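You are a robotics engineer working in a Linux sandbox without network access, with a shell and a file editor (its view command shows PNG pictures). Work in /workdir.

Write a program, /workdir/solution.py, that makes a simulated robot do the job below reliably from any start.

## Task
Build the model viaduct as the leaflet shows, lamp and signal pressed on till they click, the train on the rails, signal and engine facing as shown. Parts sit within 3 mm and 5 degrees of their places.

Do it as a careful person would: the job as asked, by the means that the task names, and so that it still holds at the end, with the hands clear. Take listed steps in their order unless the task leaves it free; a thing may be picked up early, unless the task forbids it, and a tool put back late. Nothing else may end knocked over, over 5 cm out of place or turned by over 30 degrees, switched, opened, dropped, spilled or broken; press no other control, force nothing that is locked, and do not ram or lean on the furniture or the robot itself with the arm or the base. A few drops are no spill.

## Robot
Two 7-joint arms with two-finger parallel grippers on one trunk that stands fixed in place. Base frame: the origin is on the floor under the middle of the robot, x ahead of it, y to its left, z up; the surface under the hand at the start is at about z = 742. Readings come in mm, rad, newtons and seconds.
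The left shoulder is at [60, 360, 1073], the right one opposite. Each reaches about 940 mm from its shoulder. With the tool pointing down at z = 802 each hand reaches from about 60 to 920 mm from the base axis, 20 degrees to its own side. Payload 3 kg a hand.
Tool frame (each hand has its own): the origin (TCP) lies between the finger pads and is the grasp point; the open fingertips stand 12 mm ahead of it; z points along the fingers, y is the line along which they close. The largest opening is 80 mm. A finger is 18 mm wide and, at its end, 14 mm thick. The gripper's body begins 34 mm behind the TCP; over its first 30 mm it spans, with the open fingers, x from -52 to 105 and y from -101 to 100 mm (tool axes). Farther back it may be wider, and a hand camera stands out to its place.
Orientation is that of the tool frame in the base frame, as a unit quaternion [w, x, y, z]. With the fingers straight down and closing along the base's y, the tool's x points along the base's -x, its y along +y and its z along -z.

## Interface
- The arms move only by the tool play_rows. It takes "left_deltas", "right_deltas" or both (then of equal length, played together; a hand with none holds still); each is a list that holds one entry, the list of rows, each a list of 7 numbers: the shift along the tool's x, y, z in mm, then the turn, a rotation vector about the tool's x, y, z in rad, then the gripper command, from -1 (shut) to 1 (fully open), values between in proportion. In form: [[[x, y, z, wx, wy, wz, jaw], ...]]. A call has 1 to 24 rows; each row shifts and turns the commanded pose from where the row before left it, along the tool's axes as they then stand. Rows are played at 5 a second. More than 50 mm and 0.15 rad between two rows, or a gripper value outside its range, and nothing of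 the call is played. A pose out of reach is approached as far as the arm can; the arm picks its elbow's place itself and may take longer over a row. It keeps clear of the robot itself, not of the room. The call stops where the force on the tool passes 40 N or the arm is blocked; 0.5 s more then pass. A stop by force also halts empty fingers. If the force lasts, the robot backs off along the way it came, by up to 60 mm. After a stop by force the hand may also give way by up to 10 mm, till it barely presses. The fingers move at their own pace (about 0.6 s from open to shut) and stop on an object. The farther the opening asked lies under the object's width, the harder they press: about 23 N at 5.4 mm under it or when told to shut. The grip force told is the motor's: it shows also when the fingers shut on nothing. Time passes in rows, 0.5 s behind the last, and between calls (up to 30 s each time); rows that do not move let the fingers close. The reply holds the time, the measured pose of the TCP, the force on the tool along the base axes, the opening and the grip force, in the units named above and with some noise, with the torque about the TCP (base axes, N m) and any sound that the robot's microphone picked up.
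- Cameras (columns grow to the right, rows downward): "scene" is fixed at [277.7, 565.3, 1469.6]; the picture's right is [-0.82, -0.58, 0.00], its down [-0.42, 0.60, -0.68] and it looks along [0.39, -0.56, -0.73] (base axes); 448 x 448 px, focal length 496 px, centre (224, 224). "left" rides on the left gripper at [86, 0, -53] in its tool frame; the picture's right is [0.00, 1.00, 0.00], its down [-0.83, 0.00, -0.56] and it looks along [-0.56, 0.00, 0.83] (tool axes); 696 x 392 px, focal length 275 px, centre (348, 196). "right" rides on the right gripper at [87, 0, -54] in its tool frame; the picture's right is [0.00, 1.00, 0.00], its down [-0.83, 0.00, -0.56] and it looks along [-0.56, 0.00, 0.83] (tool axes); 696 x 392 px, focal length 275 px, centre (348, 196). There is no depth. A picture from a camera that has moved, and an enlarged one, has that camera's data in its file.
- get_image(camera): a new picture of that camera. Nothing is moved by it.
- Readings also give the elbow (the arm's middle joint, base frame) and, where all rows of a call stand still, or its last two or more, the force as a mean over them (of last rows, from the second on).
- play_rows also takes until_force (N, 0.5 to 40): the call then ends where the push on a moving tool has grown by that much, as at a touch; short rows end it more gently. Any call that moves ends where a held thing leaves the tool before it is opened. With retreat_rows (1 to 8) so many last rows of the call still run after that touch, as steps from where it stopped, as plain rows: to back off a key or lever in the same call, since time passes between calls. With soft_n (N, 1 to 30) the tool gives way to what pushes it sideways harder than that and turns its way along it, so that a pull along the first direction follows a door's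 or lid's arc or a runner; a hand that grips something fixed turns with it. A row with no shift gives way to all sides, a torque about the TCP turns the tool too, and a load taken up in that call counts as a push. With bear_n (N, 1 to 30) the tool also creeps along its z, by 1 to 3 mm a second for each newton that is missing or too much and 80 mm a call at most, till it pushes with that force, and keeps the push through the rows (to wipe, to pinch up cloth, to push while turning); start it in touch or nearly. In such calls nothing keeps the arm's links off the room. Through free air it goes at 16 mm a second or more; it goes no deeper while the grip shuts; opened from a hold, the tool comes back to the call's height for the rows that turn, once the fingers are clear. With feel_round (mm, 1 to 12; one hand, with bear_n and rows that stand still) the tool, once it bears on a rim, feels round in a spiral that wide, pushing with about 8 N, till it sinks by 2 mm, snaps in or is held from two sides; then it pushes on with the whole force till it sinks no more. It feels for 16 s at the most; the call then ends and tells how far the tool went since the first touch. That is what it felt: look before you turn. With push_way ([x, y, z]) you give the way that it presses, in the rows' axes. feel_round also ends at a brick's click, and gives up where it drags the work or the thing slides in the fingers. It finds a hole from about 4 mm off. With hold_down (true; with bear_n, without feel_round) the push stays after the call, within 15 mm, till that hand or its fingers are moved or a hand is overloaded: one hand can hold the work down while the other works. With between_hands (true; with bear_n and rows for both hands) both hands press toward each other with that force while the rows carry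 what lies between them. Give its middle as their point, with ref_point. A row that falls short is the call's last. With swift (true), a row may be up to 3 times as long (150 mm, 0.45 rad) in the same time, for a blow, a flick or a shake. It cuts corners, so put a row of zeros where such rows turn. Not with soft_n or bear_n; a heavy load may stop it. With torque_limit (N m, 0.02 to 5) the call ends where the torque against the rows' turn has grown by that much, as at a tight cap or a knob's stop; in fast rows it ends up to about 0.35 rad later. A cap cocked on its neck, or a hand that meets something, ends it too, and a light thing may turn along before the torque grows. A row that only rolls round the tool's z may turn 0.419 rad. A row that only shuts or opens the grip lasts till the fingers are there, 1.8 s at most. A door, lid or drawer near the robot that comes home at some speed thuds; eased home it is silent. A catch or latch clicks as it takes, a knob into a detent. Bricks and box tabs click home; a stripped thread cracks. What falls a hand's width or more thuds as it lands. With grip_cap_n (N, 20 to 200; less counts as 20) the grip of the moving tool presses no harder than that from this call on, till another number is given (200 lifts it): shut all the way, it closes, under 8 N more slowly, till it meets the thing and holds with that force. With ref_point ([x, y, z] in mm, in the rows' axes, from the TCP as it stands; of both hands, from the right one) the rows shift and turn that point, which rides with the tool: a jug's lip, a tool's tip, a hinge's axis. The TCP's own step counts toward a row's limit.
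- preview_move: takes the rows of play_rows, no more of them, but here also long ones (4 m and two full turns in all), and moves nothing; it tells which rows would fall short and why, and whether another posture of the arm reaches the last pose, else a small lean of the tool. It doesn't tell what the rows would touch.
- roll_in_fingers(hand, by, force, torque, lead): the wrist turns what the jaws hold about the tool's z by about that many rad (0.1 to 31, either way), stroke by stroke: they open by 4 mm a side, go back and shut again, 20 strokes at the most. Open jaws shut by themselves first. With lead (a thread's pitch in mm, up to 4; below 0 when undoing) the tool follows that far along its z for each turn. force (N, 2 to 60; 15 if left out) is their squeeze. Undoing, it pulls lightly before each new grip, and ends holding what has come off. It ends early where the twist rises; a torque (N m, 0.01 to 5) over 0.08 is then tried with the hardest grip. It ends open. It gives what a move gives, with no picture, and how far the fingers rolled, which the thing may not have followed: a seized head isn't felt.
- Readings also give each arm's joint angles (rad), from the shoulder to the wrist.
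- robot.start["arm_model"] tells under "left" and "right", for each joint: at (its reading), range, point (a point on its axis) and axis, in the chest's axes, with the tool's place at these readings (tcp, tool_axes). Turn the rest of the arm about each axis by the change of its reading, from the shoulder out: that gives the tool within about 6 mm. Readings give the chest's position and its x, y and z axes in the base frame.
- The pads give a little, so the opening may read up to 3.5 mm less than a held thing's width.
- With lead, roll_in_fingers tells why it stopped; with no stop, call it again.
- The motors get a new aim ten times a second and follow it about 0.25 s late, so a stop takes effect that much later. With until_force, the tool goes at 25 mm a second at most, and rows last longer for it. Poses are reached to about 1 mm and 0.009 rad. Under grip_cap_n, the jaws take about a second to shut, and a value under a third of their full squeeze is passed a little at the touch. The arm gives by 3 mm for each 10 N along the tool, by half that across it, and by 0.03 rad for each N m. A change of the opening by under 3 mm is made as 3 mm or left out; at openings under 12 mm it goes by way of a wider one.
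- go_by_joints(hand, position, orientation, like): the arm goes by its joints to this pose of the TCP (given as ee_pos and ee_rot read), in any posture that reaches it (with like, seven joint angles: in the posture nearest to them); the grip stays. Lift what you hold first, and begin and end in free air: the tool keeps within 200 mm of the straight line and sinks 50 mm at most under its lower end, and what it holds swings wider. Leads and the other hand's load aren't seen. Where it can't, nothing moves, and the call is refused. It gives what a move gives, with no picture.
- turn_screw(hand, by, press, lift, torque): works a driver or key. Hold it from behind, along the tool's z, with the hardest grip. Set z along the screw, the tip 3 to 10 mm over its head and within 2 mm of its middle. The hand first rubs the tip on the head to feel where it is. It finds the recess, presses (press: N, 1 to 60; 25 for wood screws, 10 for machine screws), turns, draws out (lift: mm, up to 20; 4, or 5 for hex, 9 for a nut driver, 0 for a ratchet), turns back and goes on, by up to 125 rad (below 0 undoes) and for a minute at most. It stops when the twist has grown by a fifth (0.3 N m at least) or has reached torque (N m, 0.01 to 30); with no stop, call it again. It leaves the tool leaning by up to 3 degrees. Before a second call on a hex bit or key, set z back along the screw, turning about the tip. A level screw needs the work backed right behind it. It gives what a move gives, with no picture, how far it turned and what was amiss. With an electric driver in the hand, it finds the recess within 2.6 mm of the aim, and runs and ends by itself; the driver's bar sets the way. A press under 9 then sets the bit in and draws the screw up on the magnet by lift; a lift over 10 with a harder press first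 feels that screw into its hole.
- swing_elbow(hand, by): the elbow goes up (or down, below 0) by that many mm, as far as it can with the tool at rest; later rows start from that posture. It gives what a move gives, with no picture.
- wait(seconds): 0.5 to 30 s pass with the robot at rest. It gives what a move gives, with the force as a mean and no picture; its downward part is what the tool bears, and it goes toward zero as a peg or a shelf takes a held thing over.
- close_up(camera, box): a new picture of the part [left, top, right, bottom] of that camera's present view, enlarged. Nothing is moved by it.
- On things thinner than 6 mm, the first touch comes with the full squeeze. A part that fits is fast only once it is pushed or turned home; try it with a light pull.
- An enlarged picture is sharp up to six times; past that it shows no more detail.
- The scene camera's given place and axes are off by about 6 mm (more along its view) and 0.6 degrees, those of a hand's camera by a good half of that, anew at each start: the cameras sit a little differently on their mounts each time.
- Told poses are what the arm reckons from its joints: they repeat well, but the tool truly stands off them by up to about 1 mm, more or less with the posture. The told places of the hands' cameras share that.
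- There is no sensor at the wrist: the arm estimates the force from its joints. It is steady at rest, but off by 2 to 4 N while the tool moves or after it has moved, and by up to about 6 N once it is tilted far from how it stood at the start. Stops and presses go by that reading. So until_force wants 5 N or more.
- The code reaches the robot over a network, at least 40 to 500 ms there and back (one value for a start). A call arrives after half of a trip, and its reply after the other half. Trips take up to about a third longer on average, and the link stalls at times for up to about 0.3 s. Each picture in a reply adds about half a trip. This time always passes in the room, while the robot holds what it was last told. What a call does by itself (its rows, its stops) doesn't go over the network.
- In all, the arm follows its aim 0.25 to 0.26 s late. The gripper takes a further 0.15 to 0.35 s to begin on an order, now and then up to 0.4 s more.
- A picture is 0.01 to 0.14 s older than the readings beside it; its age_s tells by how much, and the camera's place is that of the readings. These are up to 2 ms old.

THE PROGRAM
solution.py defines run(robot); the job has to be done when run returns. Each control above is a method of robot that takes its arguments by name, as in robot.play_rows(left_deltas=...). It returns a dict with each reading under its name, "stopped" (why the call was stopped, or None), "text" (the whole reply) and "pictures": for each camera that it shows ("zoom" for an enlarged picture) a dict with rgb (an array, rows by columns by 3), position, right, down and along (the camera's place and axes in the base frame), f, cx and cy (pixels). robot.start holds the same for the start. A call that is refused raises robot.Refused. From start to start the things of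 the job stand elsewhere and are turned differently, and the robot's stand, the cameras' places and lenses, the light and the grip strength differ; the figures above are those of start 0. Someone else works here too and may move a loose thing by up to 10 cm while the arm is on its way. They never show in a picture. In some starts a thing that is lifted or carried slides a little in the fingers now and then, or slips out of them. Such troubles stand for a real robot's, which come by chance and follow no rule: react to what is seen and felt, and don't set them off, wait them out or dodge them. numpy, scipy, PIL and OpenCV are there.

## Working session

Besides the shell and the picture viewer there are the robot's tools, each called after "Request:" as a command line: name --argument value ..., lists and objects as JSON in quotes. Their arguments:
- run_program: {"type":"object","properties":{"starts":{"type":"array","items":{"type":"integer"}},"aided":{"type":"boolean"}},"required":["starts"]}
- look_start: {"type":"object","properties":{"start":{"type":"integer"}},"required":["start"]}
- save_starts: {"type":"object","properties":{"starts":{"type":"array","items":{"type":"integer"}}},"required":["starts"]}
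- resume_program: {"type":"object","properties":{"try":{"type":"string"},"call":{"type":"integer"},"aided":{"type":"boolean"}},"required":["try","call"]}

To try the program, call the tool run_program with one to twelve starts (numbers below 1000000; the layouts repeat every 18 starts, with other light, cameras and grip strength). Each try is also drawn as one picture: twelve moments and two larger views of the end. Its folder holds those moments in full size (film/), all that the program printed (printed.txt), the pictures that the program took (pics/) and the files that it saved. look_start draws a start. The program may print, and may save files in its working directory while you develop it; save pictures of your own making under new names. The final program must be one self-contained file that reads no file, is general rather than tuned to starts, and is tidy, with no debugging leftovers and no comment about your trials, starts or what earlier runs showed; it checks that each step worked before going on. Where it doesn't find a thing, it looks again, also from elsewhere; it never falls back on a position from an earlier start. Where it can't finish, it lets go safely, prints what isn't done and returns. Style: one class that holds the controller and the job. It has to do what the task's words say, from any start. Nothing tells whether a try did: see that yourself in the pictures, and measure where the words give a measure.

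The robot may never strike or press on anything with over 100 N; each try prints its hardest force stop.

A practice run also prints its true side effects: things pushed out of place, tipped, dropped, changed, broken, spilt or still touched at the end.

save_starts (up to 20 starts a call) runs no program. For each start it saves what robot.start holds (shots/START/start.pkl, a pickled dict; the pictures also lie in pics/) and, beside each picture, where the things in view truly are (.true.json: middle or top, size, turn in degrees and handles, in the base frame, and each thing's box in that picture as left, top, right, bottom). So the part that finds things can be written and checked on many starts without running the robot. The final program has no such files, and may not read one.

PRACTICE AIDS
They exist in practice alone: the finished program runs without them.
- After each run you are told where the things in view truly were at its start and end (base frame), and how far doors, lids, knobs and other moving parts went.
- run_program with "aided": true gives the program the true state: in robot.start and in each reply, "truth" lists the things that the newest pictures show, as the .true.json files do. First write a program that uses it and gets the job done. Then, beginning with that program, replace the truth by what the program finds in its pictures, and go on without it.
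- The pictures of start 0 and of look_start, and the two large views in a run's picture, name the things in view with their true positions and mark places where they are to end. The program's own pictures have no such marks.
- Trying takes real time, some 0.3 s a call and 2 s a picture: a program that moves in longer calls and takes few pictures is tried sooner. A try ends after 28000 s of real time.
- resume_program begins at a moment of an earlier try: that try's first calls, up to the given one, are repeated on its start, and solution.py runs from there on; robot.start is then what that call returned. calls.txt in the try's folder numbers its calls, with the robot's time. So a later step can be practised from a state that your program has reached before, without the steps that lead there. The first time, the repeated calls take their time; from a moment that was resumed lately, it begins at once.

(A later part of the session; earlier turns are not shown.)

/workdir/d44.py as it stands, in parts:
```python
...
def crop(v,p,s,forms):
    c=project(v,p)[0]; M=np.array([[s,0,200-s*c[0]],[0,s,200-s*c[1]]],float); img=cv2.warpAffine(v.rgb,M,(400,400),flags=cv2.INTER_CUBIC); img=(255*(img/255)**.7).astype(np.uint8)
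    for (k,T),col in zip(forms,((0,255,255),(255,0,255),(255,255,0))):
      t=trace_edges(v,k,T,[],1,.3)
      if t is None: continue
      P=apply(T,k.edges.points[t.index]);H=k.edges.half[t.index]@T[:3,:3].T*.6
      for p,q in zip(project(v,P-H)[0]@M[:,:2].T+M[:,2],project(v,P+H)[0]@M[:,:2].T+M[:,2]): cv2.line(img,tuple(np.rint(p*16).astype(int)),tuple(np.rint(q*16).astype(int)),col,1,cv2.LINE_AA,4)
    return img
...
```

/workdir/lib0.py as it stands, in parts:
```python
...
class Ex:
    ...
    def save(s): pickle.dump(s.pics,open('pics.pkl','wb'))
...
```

View /workdir/v/seq.png

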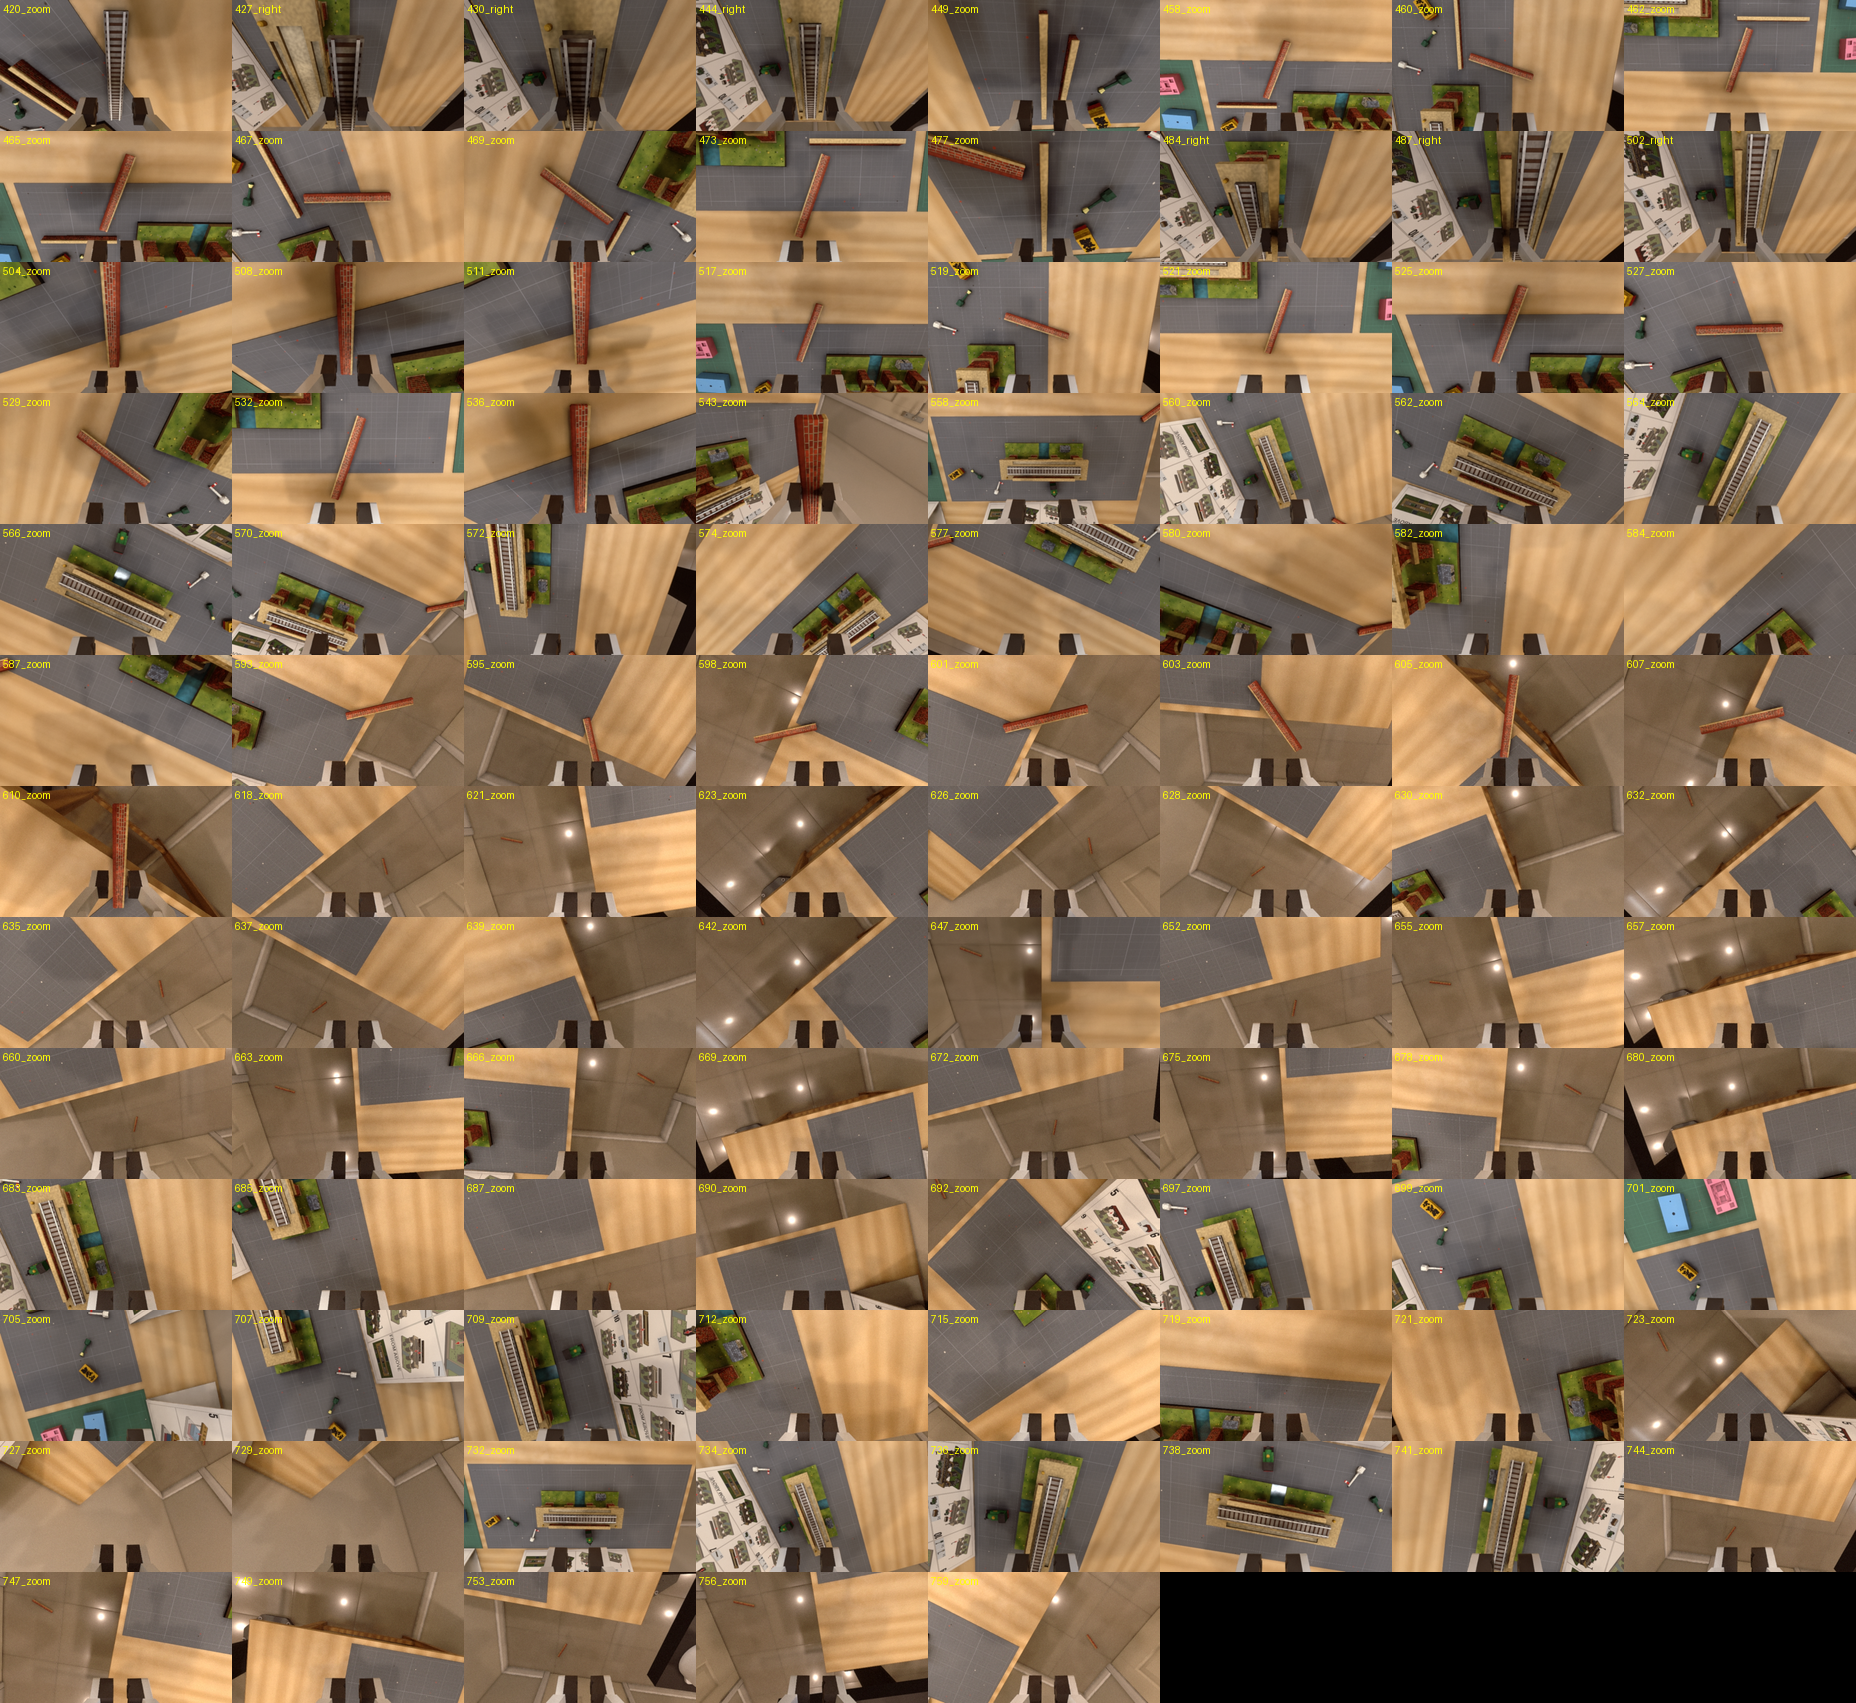

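```bash
cd /workdir && cmp solution.py runs/062_start141/solution.py && echo same && cat sigcheck.py && echo ------- && cat sighead.py && echo ------ && cat judge.py && ls runs | tail -20
```

```text
same
import json,glob,sys,numpy as np
from PIL import Image,ImageDraw
B={122:(718,-115,-91),123:(693,-65,-90),124:(628,-70,-91.7),125:(661.5,-132,-94),126:(643.5,-15,-90),127:(620.5,-82,-86.3),128:(743,-65,-90),129:(672,-27,-72.7),130:(641,75,93),131:(643,-15,-90),132:(707,-86.5,-86),133:(736,39,-94)}
tiles=[]
for s,(x,y,a) in B.items():
    d=glob.glob(f'runs/05[78]_start{s}')[0]
    c,sn=np.cos(np.radians(a)),np.sin(np.radians(a)); R=np.array([[c,-sn,0],[sn,c,0],[0,0,1]])
    W=lambda p: R@np.array(p,float)+[x,y,750]
    files=sorted(glob.glob(d+'/pics/*.json'),key=lambda f:int(f.split('/')[-1].split('_')[0]))[-4:]
    got=[]
    for f in files[::-1]:
        j=json.load(open(f)); im=Image.open(f[:-5]+'.png').convert('RGB')
        def pr(p):
            q=W(p)-j['position']; z=q@j['along']; return np.array([j['cx']+j['f']*(q@j['right'])/z,j['cy']+j['f']*(q@j['down'])/z])
        m=pr((96,21.5,132))
        if 30<m[0]<im.width-30 and 30<m[1]<im.height-30:
            r=62;k=2.5
            t=im.crop((int(m[0]-r),int(m[1]-r),int(m[0]+r),int(m[1]+r))).resize((int(2*r*k),)*2,Image.LANCZOS)
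            dr=ImageDraw.Draw(t); o=np.array([int(m[0]-r),int(m[1]-r)])
            for p,col in(((103,21.5,104),'cyan'),((103,21.5,158),'cyan'),((85,21.5,152),'lime')):
                u=(pr(p)-o)*k; dr.ellipse([*(u-2),*(u+2)],outline=col)
            dr.text((3,3),f'{s} {f.split("/")[-1][:3]}',fill='yellow'); got.append(t)
    tiles+= (got+[Image.new('RGB',(310,310))]*2)[:2]
for h in (0,1):
    S=Image.new('RGB',(310*4,310*3))
    for i,t in enumerate(tiles[12*h:12*h+12]): S.paste(t,(310*(i%4),310*(i//4)))
    S.save(f'v/sig{h}.png')
-------
import json,glob,numpy as np,cv2
from PIL import Image
B={122:(718,-115,-91),123:(693,-65,-90),124:(628,-70,-91.7),125:(661.5,-132,-94),126:(643.5,-15,-90),127:(620.5,-82,-86.3),128:(743,-65,-90),129:(672,-27,-72.7),130:(641,75,93),131:(643,-15,-90),132:(707,-86.5,-86),133:(736,39,-94)}
for s,(x,y,a) in B.items():
    d=glob.glob(f'runs/05[78]_start{s}')[0]
    c,sn=np.cos(np.radians(a)),np.sin(np.radians(a)); R=np.array([[c,-sn,0],[sn,c,0],[0,0,1]])
    files=sorted(glob.glob(d+'/pics/*.json'),key=lambda f:int(f.split('/')[-1].split('_')[0]))[-4:]
    out=[]
    for f in files:
        j=json.load(open(f)); im=np.array(Image.open(f[:-5]+'.png').convert('RGB')).astype(float)
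        red=(im[...,0]>2.6*im[...,1])&(im[...,0]>2.6*im[...,2])&(im[...,0]>105)
        red=cv2.morphologyEx(red.astype(np.uint8),cv2.MORPH_OPEN,np.ones((2,2),np.uint8))>0
        v,u=np.nonzero(red)
        ray=np.array(j['along'])+((u-j['cx'])/j['f'])[:,None]*j['right']+((v-j['cy'])/j['f'])[:,None]*j['down']
        P=(np.array(j['position'])+ray*((902-j['position'][2])/ray[:,2])[:,None]-[x,y,750])@R
        P=P[(abs(P[:,0]-96)<16)&(abs(P[:,1]-19)<7)][:,:2]
        if len(P)<60: continue
        for _ in range(2):
            m=P.mean(0); e=np.linalg.svd(P-m,full_matrices=False)[2]; P=P[abs((P-m)@e[1])<2.2]
        out.append('%+.1f(n%d)'%((np.degrees(np.arctan2(e[0,1],e[0,0]))+90)%180-90,len(P)))
    print(s,*out)
------
"""judge.py < pasted 'truly, at the end' lines: errors of each listed part against its place on the base"""
import re,sys,numpy as np
P={'tall brick abutment':[((-106,0,49),180),((106,0,49),0)],'brick pier':[((-35,0,31),None),((35,0,31),None)],'model lineside hut':[((-70,-44,17),None)],
'brick arch':[((x,0,76),None) for x in(-70,0,70)],'viaduct deck':[((0,0,102),0)],'railway track':[((0,0,108),None)],'long brick parapet':[((0,y,110),None) for y in(-21.5,21.5)],
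'model lamp post':[((-103,21.5,131),'any')],'model railway signal':[((99,21.5,132),0)],'model coal wagon':[((-36,0,125),None)],'model steam engine':[((36,0,131),0)]}
for l in sys.stdin:
    T=[(n.strip(),np.array(eval(p)),float(a)) for n,p,a in re.findall(r'([a-z ]+) middle (\[[^\]]+\]), turned (-?[\d.]+)',l)]
    if not T: continue
    _,b,ba=[t for t in T if 'base' in t[0]][0]; c,s=np.cos(np.radians(ba)),np.sin(np.radians(ba)); R=np.array([[c,s,0],[-s,c,0],[0,0,1]]); out=[]
    for n,p,a in T:
        if n not in P: continue
        q=R@(p-b); e,h=min(((np.linalg.norm(q-at),h) for at,h in P[n]),key=lambda x:x[0])
        da=0 if h=='any' else (a-ba+90)%180-90 if h is None else (a-ba-h+180)%360-180
        out.append((e,da,n.split()[-1]))
    print(len(out),'worst mm %.1f %s'%(max(out)[0],max(out)[2]),'worst deg %.0f'%max(abs(o[1]) for o in out))
058_start128
058_start129
058_start130
058_start131
058_start132
058_start133
059_start127
060_start127
061_start134
061_start135
061_start136
061_start137
061_start138
061_start139
062_start140
062_start141
062_start142
062_start143
062_start144
062_start145
```

```bash
cd /workdir && python3 - <<'E'
import re
B="B={134:(687.5,-72,-88),135:(743.5,-65,-90),136:(787,-58,83),137:(686,94.5,-95),138:(735.5,5,-89.7),139:(642.5,31,-93),141:(693,-65,-90),142:(628,-70,-91.7),143:(661,-132,-94),144:(643,-15,-90),145:(620.5,-82.5,-86.6)}"
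for f in ('sigcheck.py','sighead.py'):
    s=open(f).read()
    s=re.sub(r'^B=\{.*\}$',B,s,flags=re.M).replace('05[78]_start','06[12]_start')
    open(f.replace('.py','2.py'),'w').write(s)
E
python3 sigcheck2.py; python3 sighead2.py; ls runs/062_start141 runs/062_start141/film
```

```text
134 +1.1(n292) -0.9(n400)
135 +1.3(n307) -0.2(n395)
136 +5.1(n126) +2.1(n92)
137 +0.8(n354) -0.7(n432)
138 +0.8(n273) -0.2(n345)
139 +1.8(n349) -0.3(n430)
141 +1.5(n330) -0.4(n417)
142 +0.3(n163) +0.2(n173)
143 -0.2(n272) -1.2(n367)
144 +1.1(n333) -0.8(n424)
145 +0.7(n338) -1.0(n433)
runs/062_start141:
calls.txt
film
film.png
pics
printed.txt
solution.py

runs/062_start141/film:
00_0s.png
01_55s.png
02_84s.png
03_156s.png
04_220s.png
05_313s.png
06_390s.png
07_536s.png
08_743s.png
09_967s.png
10_1076s.png
11_1224s.png
```

View /workdir/v/sig0.png

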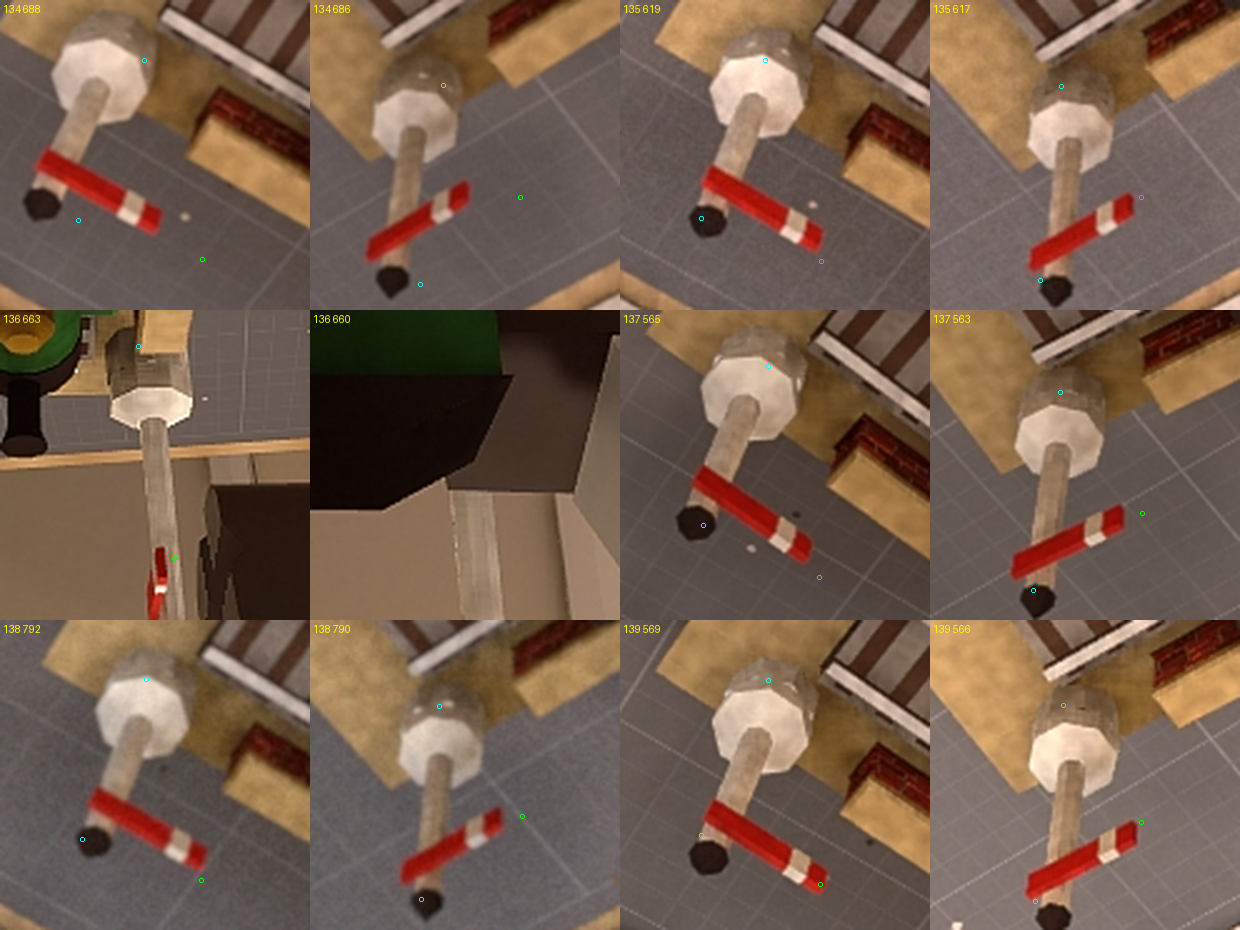

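View /workdir/v/sig1.png

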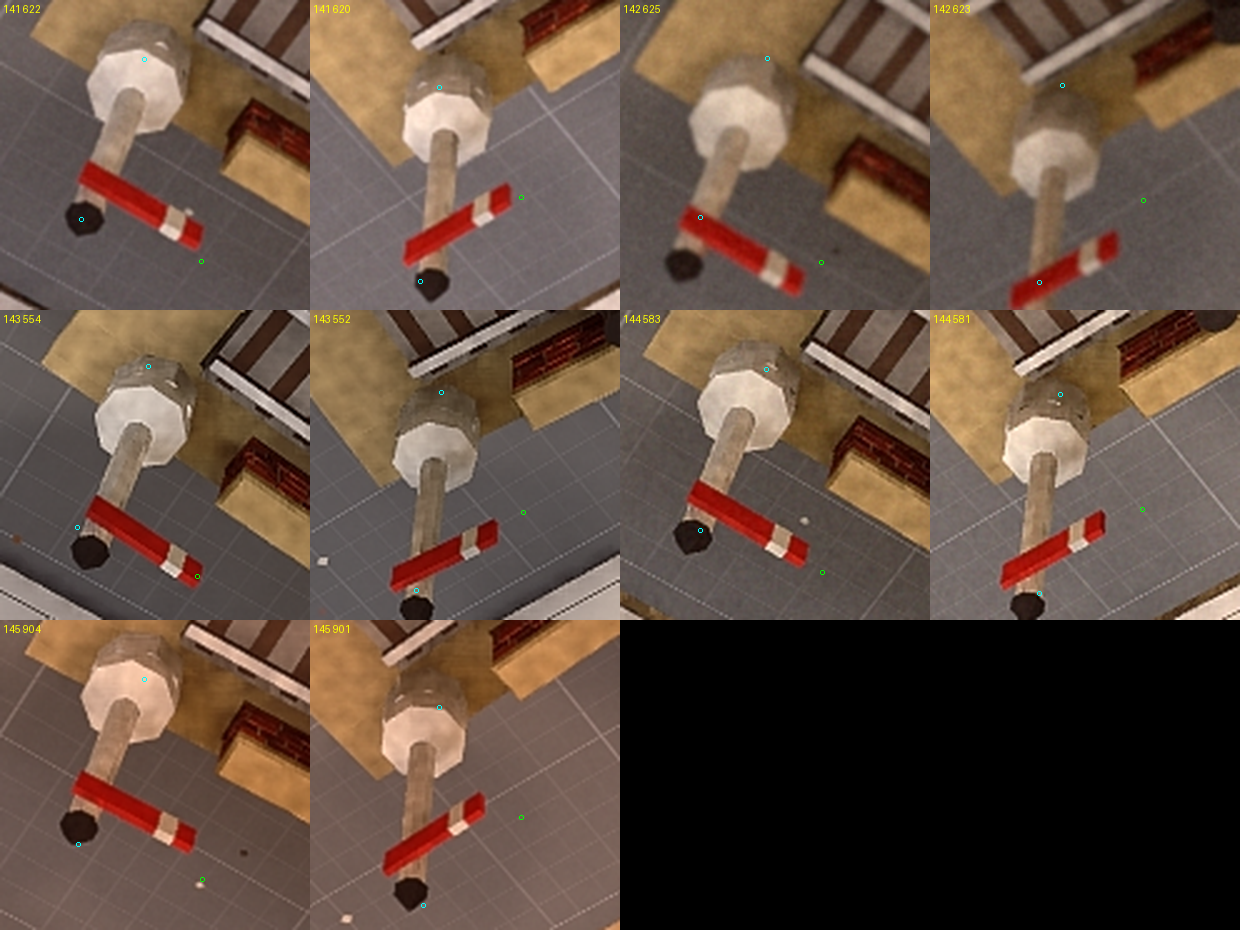

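```bash
cd /workdir && cat runs/061_start136/printed.txt | tail -40; python3 - <<'E'
import json,glob,numpy as np,cv2
from PIL import Image,ImageDraw
x,y,a=787,-58,83
d='runs/061_start136'
c,sn=np.cos(np.radians(a)),np.sin(np.radians(a)); R=np.array([[c,-sn,0],[sn,c,0],[0,0,1]])
W=lambda p: R@np.array(p,float)+[x,y,750]
files=sorted(glob.glob(d+'/pics/*.json'),key=lambda f:int(f.split('/')[-1].split('_')[0]))[-30:]
tiles=[]
for f in files:
    j=json.load(open(f)); im=Image.open(f[:-5]+'.png').convert('RGB')
    def pr(p):
        q=W(p)-j['position']; z=q@j['along']; return np.array([j['cx']+j['f']*(q@j['right'])/z,j['cy']+j['f']*(q@j['down'])/z]),z
    m,z=pr((96,21.5,140))
    cam=(np.array(j['position'])-[x,y,750])@R
    ok=z>0 and 10<m[0]<im.width-10 and 10<m[1]<im.height-10
    print(f.split('/')[-1],ok,np.round(m),round(z),np.round(cam))
    if ok:
        r=62
        t=im.crop((int(m[0]-r),int(m[1]-r),int(m[0]+r),int(m[1]+r))).resize((248,248),Image.LANCZOS)
        ImageDraw.Draw(t).text((3,3),f.split('/')[-1][:9],fill='yellow'); tiles.append(t)
S=Image.new('RGB',(248*5,248*((len(tiles)+4)//5)))
for i,t in enumerate(tiles): S.paste(t,(248*(i%5),248*(i//5)))
S.save('v/sig136.png')
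E
```

```text
Trying again: the pier slipped out of the fingers.
Trying again: the hut is not where it was.
Trying again: the track slipped out of the fingers.
Trying again: the parapet slipped out of the fingers.
Trying again: the parapet slipped out of the fingers.
532_zoom.json False [ 561. 1632.] 143 [ 13. 386.  92.]
537_zoom.json False [ 493. 1381.] 160 [ 13. 386. 111.]
545_zoom.json False [585. 207.] -177 [ 36. 173.  58.]
551_zoom.json False [ 2408. -1610.] 103 [  4. 295. 154.]
556_zoom.json False [ 2143. -1409.] 117 [  6. 295. 173.]
562_zoom.json False [-574. 1100.] 176 [-68. 325. 100.]
569_zoom.json True [354. 342.] 264 [-202.   74.  199.]
572_zoom.json True [349. 366.] 253 [-202.   22.  180.]
580_zoom.json False [352. 453.] 274 [-203.   21.  210.]
584_zoom.json False [-1208.   220.] -168 [-256.  111.   59.]
591_zoom.json False [-78376.   7165.] 3 [ 48. 287. 155.]
596_zoom.json False [-12036.   1358.] 21 [ 46. 287. 175.]
603_zoom.json False [ 700. 2656.] 115 [ 15. 353. 144.]
609_zoom.json True [254. 165.] 117 [ 33.  75. 242.]
612_zoom.json True [364. 226.] 101 [ 31.  21. 224.]
619_zoom.json True [358. 166.] 129 [ 32.  21. 254.]
622_zoom.json False [838. -87.] 146 [-29.  77. 306.]
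624_zoom.json False [665. 417.] 229 [-131.   65.  306.]
628_zoom.json False [-808. 1049.] -135 [-199.   48.  121.]
636_zoom.json False [374. 412.] 190 [-123.   54.  220.]
639_zoom.json False [395. 455.] 175 [-123.   -1.  202.]
642_zoom.json False [429. 546.] 164 [-122.   -1.  191.]
645_zoom.json False [405. 498.] 200 [-122.   -1.  235.]
647_zoom.json False [126. 827.] 333 [-364. -134.   96.]
654_zoom.json True [331. 290.] 160 [-66.  54. 198.]
657_zoom.json True [398. 317.] 150 [-68.  -0. 181.]
660_zoom.json True [435. 328.] 143 [-68.  -0. 169.]
663_zoom.json True [407. 327.] 171 [-68.  -1. 211.]
665_zoom.json False [822. -82.] 149 [-28.  77. 309.]
667_zoom.json False [659. 413.] 230 [-129.   65.  307.]
```

View /workdir/v/sig136.png

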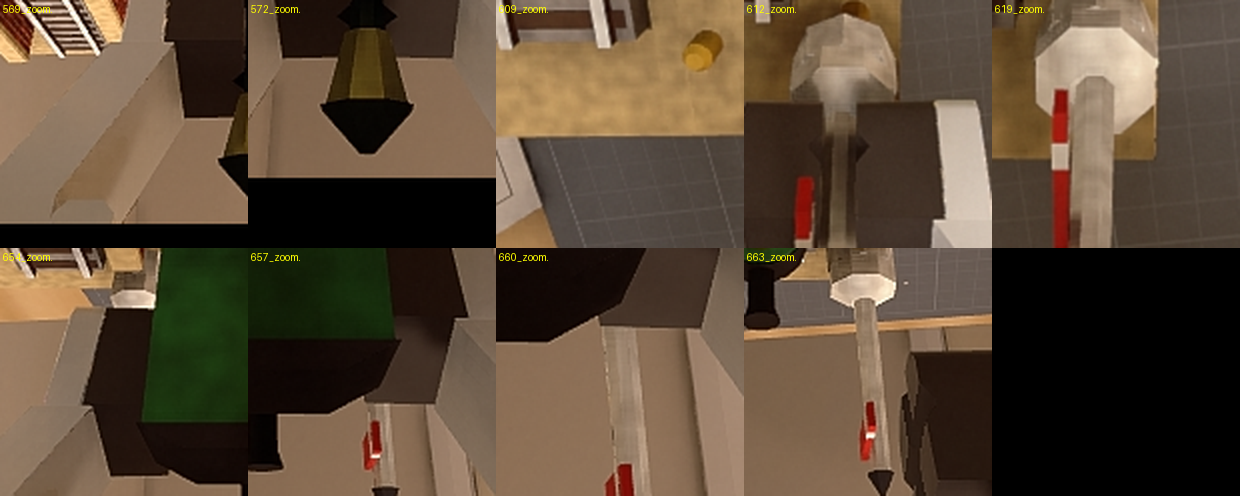

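```bash
cd /workdir && python3 - <<'E'
import json,numpy as np,cv2
from PIL import Image
x,y,a=787,-58,83
c,sn=np.cos(np.radians(a)),np.sin(np.radians(a)); R=np.array([[c,-sn,0],[sn,c,0],[0,0,1]])
f='runs/061_start136/pics/619_zoom'
j=json.load(open(f+'.json')); im=np.array(Image.open(f+'.png').convert('RGB')).astype(float)
red=(im[...,0]>2.6*im[...,1])&(im[...,0]>2.6*im[...,2])&(im[...,0]>105)
red=cv2.morphologyEx(red.astype(np.uint8),cv2.MORPH_OPEN,np.ones((2,2),np.uint8))>0
v,u=np.nonzero(red)
ray=np.array(j['along'])+((u-j['cx'])/j['f'])[:,None]*j['right']+((v-j['cy'])/j['f'])[:,None]*j['down']
P=(np.array(j['position'])+ray*((902-j['position'][2])/ray[:,2])[:,None]-[x,y,750])@R
P=P[(abs(P[:,0]-96)<20)&(abs(P[:,1]-19)<7)][:,:2]
m=P.mean(0); e=np.linalg.svd(P-m,full_matrices=False)[2]
print(len(P),m,(np.degrees(np.arctan2(e[0,1],e[0,0]))+90)%180-90)
E
grep -ci click runs/06[12]_start*/calls.txt; cmp solution.py runs/062_start145/solution.py && python3 -m py_compile solution.py && echo ok
```

```text
461 [94.82062079 16.50137122] -0.257165968283374
runs/061_start134/calls.txt:0
runs/061_start135/calls.txt:0
runs/061_start136/calls.txt:0
runs/061_start137/calls.txt:0
runs/061_start138/calls.txt:0
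runs/061_start139/calls.txt:0
runs/062_start140/calls.txt:0
runs/062_start141/calls.txt:0
runs/062_start142/calls.txt:0
runs/062_start143/calls.txt:0
runs/062_start144/calls.txt:0
runs/062_start145/calls.txt:0
ok
```

View /workdir/runs/061_start136/pics/619_zoom.png

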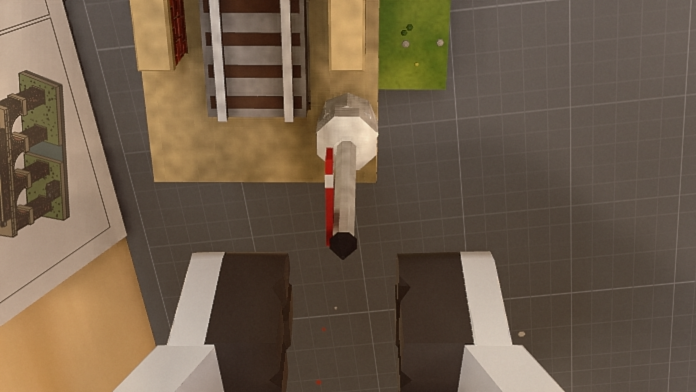

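```bash
cd /workdir && grep -n -i -B6 -A8 "click" solution.py | sed -n 1,140p; head -c 600 runs/062_start141/calls.txt; for d in runs/06[12]_start*; do echo "== $d"; cat $d/printed.txt; done
```

```text
1588-        self.parked = dict.fromkeys(HANDS, False)
1589-        self.load = {}
1590-        self.phantoms = []
1591-        self.hints = []
1592-        self.mishaps = Counter()
1593-        self.random = np.random.default_rng(0)
1594:        self.clicked = self.inspected = False
1595-        self.model_support = 1.0
1596-        self.mat = None
1597-        self.fixtures = np.zeros((0, 3))
1598-        self.base = SimpleNamespace(kind=self.kit['base'], frame=None, slot=None)
1599-        self.parts = [SimpleNamespace(kind=self.kit[name], frame=None, slot=None, last_seen=None,
1600-                                      vain_searches=0, early_moves=0, berth=0.0, pressed=False)
1601-                      for name, _, _ in STEPS]
1602-        self.slots = [SimpleNamespace(number=number, kind=self.kit[name], place=pose(at, turn(Z, heading)), part=None)
--
1682-        """Moves the tool through the poses, a row each; gives the reason if it was stopped on the way."""
1683-        self.parked[hand] = False
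1684-        for first in range(0, len(poses), 24):
1685-            way = [self.aim[hand], *poses[first:first + 24]]
1686-            self.reading = self.robot.play_rows(**self.deltas(hand, way), **options)
1687-            stopped, tool = self.reading['stopped'], self.tool(hand)
1688:            self.clicked |= 'snap' in self.reading['text']
1689-            self.aim[hand] = aim = nearest_on_way(way, tool) if stopped else way[-1]
1690-            miss = twist_between(aim, tool)
1691-            if not options and np.linalg.norm(self.reading[hand + '_force']) < 6:
1692-                self.aim[hand] = twisted(aim, miss - miss.clip(-PLAY, PLAY) * np.repeat([0.6, 1], 3), aim[:3, 3])
1693-            if not stopped and (np.abs(miss) > 5 * PLAY).any():
1694-                stopped = FELL_SHORT
1695-            self.check_load(hand)
1696-            if stopped:
--
2432-            self.back_off(hand)
2433-            view = self.look(hand, apply(place, 1.6 * kind.corners - 0.6 * kind.centre))
2434-            in_place = settle([view], kind, place, self.things([load.part]), 3, loose=3)[1] > VERY_SURE
2435-            shift = None if in_place else self.clinging(hand, load)
2436-            if shift is None:
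2437-                return view
2438:            self.clicked = False
2439-            self.land(hand, seat @ pose(-shift), 20)
2440-            self.press_down(hand, 0 * X, most=4)
2441-        raise RuntimeError(f'the {kind.name} clings to a finger')
2442-
2443-    def clinging(self, hand, load):
2444-        """How far, in the tool frame, a part that was let go has gone along with a pad; None if it hasn't."""
2445-        kind, others = load.part.kind, self.things([load.part])
2446-        view = self.look(hand, apply(self.tool(hand) @ load.offset, kind.corners))
--
2527-        """Whether a bump has turned the held part in the fingers."""
2528-        before = self.load[hand].offset
2529-        self.look_at_load(hand)
2530-        return angle_between(before, self.load[hand].offset) > 8
2531-
2532-    def find_stud(self, hand, target, height):
2533:        self.clicked = False
2534-        sides = [0 * X, *(turn(Z, heading) @ X for heading in (0, 180, 60, 240, 120, 300))]
2535-        return any(self.land(hand, shifted(target, 1.3 * side), height, 6, 1.2, slack=8) < 5.5 for side in sides)
2536-
2537-    def find_groove(self, hand, target, height):
2538-        """With one end on the rim a long part lands only a little higher than when it is in: this compares."""
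2539-        for across in (0, 1.8, -1.8):
2540-            earlier = []
2541-            for along in (0, 2.4, 0, -2.4, 1.2, -1.2, 3.6, -3.6):
--
2571-                load.part.pressed = slot.kind.name in POSTS
2572-                return self.check_built_in(self.release(hand), slot, load.part, goal)
2573-            self.rise(hand, height)
2574-        raise RuntimeError(f'the {slot.kind.name} does not go in')
2575-
2576-    def press_down(self, hand, inward, most=np.inf):
2577:        """Presses harder and harder, leaning a little inward, till there is a click or the tool sinks by 'most' mm."""
2578-        touch, start, lean = self.tool(hand)[:3, 3], self.aim[hand], np.zeros(3)
2579-        for depth in range(4, 30, 3):
2580-            sunk = touch[2] - self.tool(hand)[2, 3]
2581:            if self.clicked or sunk > most or np.linalg.norm(self.reading[hand + '_force']) > 33:
2582-                break
2583-            lean += 0.7 * (touch + 0.4 * inward - self.tool(hand)[:3, 3]) * (1, 1, 0) + 0.4 * inward
2584-            lean /= max(1, np.linalg.norm(lean) / (0.4 * depth))
2585-            self.feel_toward(hand, shifted(start, lean - depth * Z), 25, 1.2)
2586-        self.play(hand, line(self.aim[hand], at_height(start, self.tool(hand)[2, 3] - 0.5), 4))
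2587:        return self.clicked
2588-
2589-    def check_built_in(self, view, slot, part, goal):
2590-        if self.seated([view], part, slot, goal) < VERY_SURE:
2591-            self.lose(part)
2592-            raise RuntimeError(f'the {slot.kind.name} does not sit right')
2593-        self.enter(part, slot)
2594-
2595-    # ------------------------------------------------------------ the job
--
2598-        """Moves a part into the slot, or a stage nearer to it."""
2599-        goal = self.base.frame @ slot.place
2600-        for part in self.loose(slot.kind):
2601-            if sits_at(part.kind, part.frame, goal) and part.pressed == (part.kind.name in POSTS):
2602-                return self.enter(part, slot)
2603-            if part.pressed and np.linalg.norm(part.frame[:3, 3] - goal[:3, 3]) < 6:
2604:                raise RuntimeError(f'the {part.kind.name} has clicked on askew')
2605-        self.inspected = False
2606-        plan = self.next_move(slot)
2607-        if plan.grasp is None:
2608-            return self.slide(plan)
2609-        plan = self.take(plan)
2610-        plan.part.early_moves += plan.early
2611-        self.rise(plan.hand, 25)
2612-        if plan.meeting is not None:
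1 2.3 s play_rows
2 4.2 s play_rows
3 4.3 s get_image
4 10.3 s play_rows
5 10.4 s close_up
6 13.6 s play_rows
7 13.7 s close_up
8 23.6 s play_rows
9 23.8 s close_up
10 25.9 s play_rows
11 26.0 s close_up
12 28.9 s play_rows
13 29.1 s close_up
14 31.0 s play_rows
15 31.1 s close_up
16 33.1 s play_rows
17 33.2 s close_up
18 38.8 s play_rows
19 43.6 s play_rows
20 43.7 s close_up
21 45.7 s play_rows
22 45.8 s close_up
23 47.9 s play_rows
24 48.0 s close_up
25 54.8 s play_rows
26 55.9 s play_rows
27 56.7 s play_rows
28 58.5 s go_by_joints
29 62.0 s play_rows
30 62.1 s close_up
31 65.2 s play_rows
== runs/061_start134
Trying again: the signal slipped out of the fingers.
Trying again: the arch slipped out of the fingers.
Trying again: the lamp slipped out of the fingers.
== runs/061_start135
Trying again: the abutment slipped out of the fingers.
Trying again: the parapet slipped out of the fingers.
== runs/061_start136
Trying again: the pier slipped out of the fingers.
Trying again: the hut is not where it was.
Trying again: the track slipped out of the fingers.
Trying again: the parapet slipped out of the fingers.
Trying again: the parapet slipped out of the fingers.
== runs/061_start137
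== runs/061_start138
Trying again: the fingers missed the signal.
Trying again: the abutment is not where it was.
Trying again: the arch slipped out of the fingers.
Trying again: the wagon slipped out of the fingers.
Trying again: the wagon slipped out of the fingers.
Trying again: the wagon slipped out of the fingers.
Trying again: the engine slipped out of the fingers.
== runs/061_start139
Trying again: the deck is not where it was.
== runs/062_start140
Trying again: the arch slipped out of the fingers.
Trying again: the parapet slipped out of the fingers.
Trying again: the fingers met something on their way to the parapet.
Trying again: the parapet slipped out of the fingers.
Trying again: the fingers missed the parapet.
Trying again: the parapet is not where it was.
Trying again: the parapet is nowhere to be seen.
Trying again: the parapet is nowhere to be seen.
Trying again: there is no way to take the parapet to its place.
Trying again: there is no way to take the parapet to its place.
Trying again: the parapet is not where it was.
Trying again: the parapet is not where it was.
Trying again: the parapet is nowhere to be seen.
Trying again: the parapet is nowhere to be seen.
Trying again: the parapet is nowhere to be seen.
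Trying again: the parapet is nowhere to be seen.
Trying again: the parapet is nowhere to be seen.
Gave up: the parapet is not where it was. Not built in: parapet, lamp, signal, wagon, engine.
== runs/062_start141
Trying again: the fingers met something on their way to the signal.
Trying again: the signal is not where it was.
== runs/062_start142
Trying again: the fingers missed the lamp.
== runs/062_start143
== runs/062_start144
== runs/062_start145
Trying again: the arch slipped out of the fingers.
Trying again: the arch slipped out of the fingers.
Trying again: the signal slipped out of the fingers.
Trying again: the signal slipped out of the fingers.
Trying again: the signal slipped out of the fingers.
Trying again: the signal slipped out of the fingers.
Trying again: the engine slipped out of the fingers.
```

```bash
cd /workdir && sed -n 2550,2575p solution.py; rm -rf __pycache__; ls -l solution.py
```

```text
    def outlooks(self, hand, slot, over):
        """Poses near the one over a slot from which the held part doesn't hide it; a parapet needs a step back."""
        sides = [side * 55 * over[:3, 1] for side in (1, -1)]
        sides.sort(key=lambda side: np.linalg.norm((over[:3, 3] + side)[:2] - (60, 360 * SIDE[hand])))
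        steps = (50, 30, 0) if slot.kind.name == 'parapet' else (0,)
        return [shifted(over, side + step * unit(over[:3, 0] * (1, 1, 0))) for step in steps for side in sides]

    def build_in(self, hand, slot, twin):
        """Carries the held part to its slot, seats it and lets go."""
        load, cloud = self.load[hand], self.cloud()
        goal = self.base.frame @ slot.place @ twin
        clear = (rise for rise in range(11, 60, 2) if gap_between(slot.kind, shifted(goal, rise * Z), cloud, 4) >= 4)
        height = next(clear, 60)
        over = shifted(goal @ inverse(load.offset), (height + 18) * Z)
        self.go(hand, next((tool for tool in self.outlooks(hand, slot, over) if self.way_to(hand, tool, 10)), over))
        views = [self.look_at_load(hand, [apply(goal, 1.5 * slot.kind.corners) - 40 * Z])]
        self.go(hand, shifted(self.measure_model(views, slot) @ twin @ inverse(load.offset), (height + 12) * Z))
        for _ in range(3):
            goal, target = self.line_up(hand, slot, twin, views, height)
            if self.seat(hand, slot, target, height):
                load.part.pressed = slot.kind.name in POSTS
                return self.check_built_in(self.release(hand), slot, load.part, goal)
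            self.rise(hand, height)
        raise RuntimeError(f'the {slot.kind.name} does not go in')

-rw-r--r-- 1 agent agent 144532 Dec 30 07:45 solution.py
```

```bash
cd /workdir && grep -n -A24 "def seat(" solution.py
```

```text
2511:    def seat(self, hand, slot, target, height):
2512-        """Lowers the held part into its slot, feeling round if it lands high; tells whether it went in.
2513-
2514-        The studs for the posts stand outside the deck's supports, so that push leans toward the model's middle.
2515-        """
2516-        if slot.kind.name in POSTS:
2517-            return self.find_stud(hand, target, height) and self.press_down(hand, -self.base.frame[:3, 1])
2518-        if slot.kind.name in INLAYS:
2519-            return self.find_groove(hand, target, height)
2520-        limit = 3.2 if slot.place[2, 3] < self.base.kind.high[2] else 2
2521-        first = self.land(hand, target, height)
2522-        sides = (shifted(target, 2.2 * self.base.frame[:3, :3] @ side) for side in (Y, -Y, X, -X))
2523-        low_enough = first < limit or any(self.land(hand, aim, height) < min(limit, first - 0.6) for aim in sides)
2524-        return low_enough and not self.has_swung(hand)
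2525-
2526-    def has_swung(self, hand):
2527-        """Whether a bump has turned the held part in the fingers."""
2528-        before = self.load[hand].offset
2529-        self.look_at_load(hand)
2530-        return angle_between(before, self.load[hand].offset) > 8
2531-
2532-    def find_stud(self, hand, target, height):
2533-        self.clicked = False
2534-        sides = [0 * X, *(turn(Z, heading) @ X for heading in (0, 180, 60, 240, 120, 300))]
2535-        return any(self.land(hand, shifted(target, 1.3 * side), height, 6, 1.2, slack=8) < 5.5 for side in sides)
```

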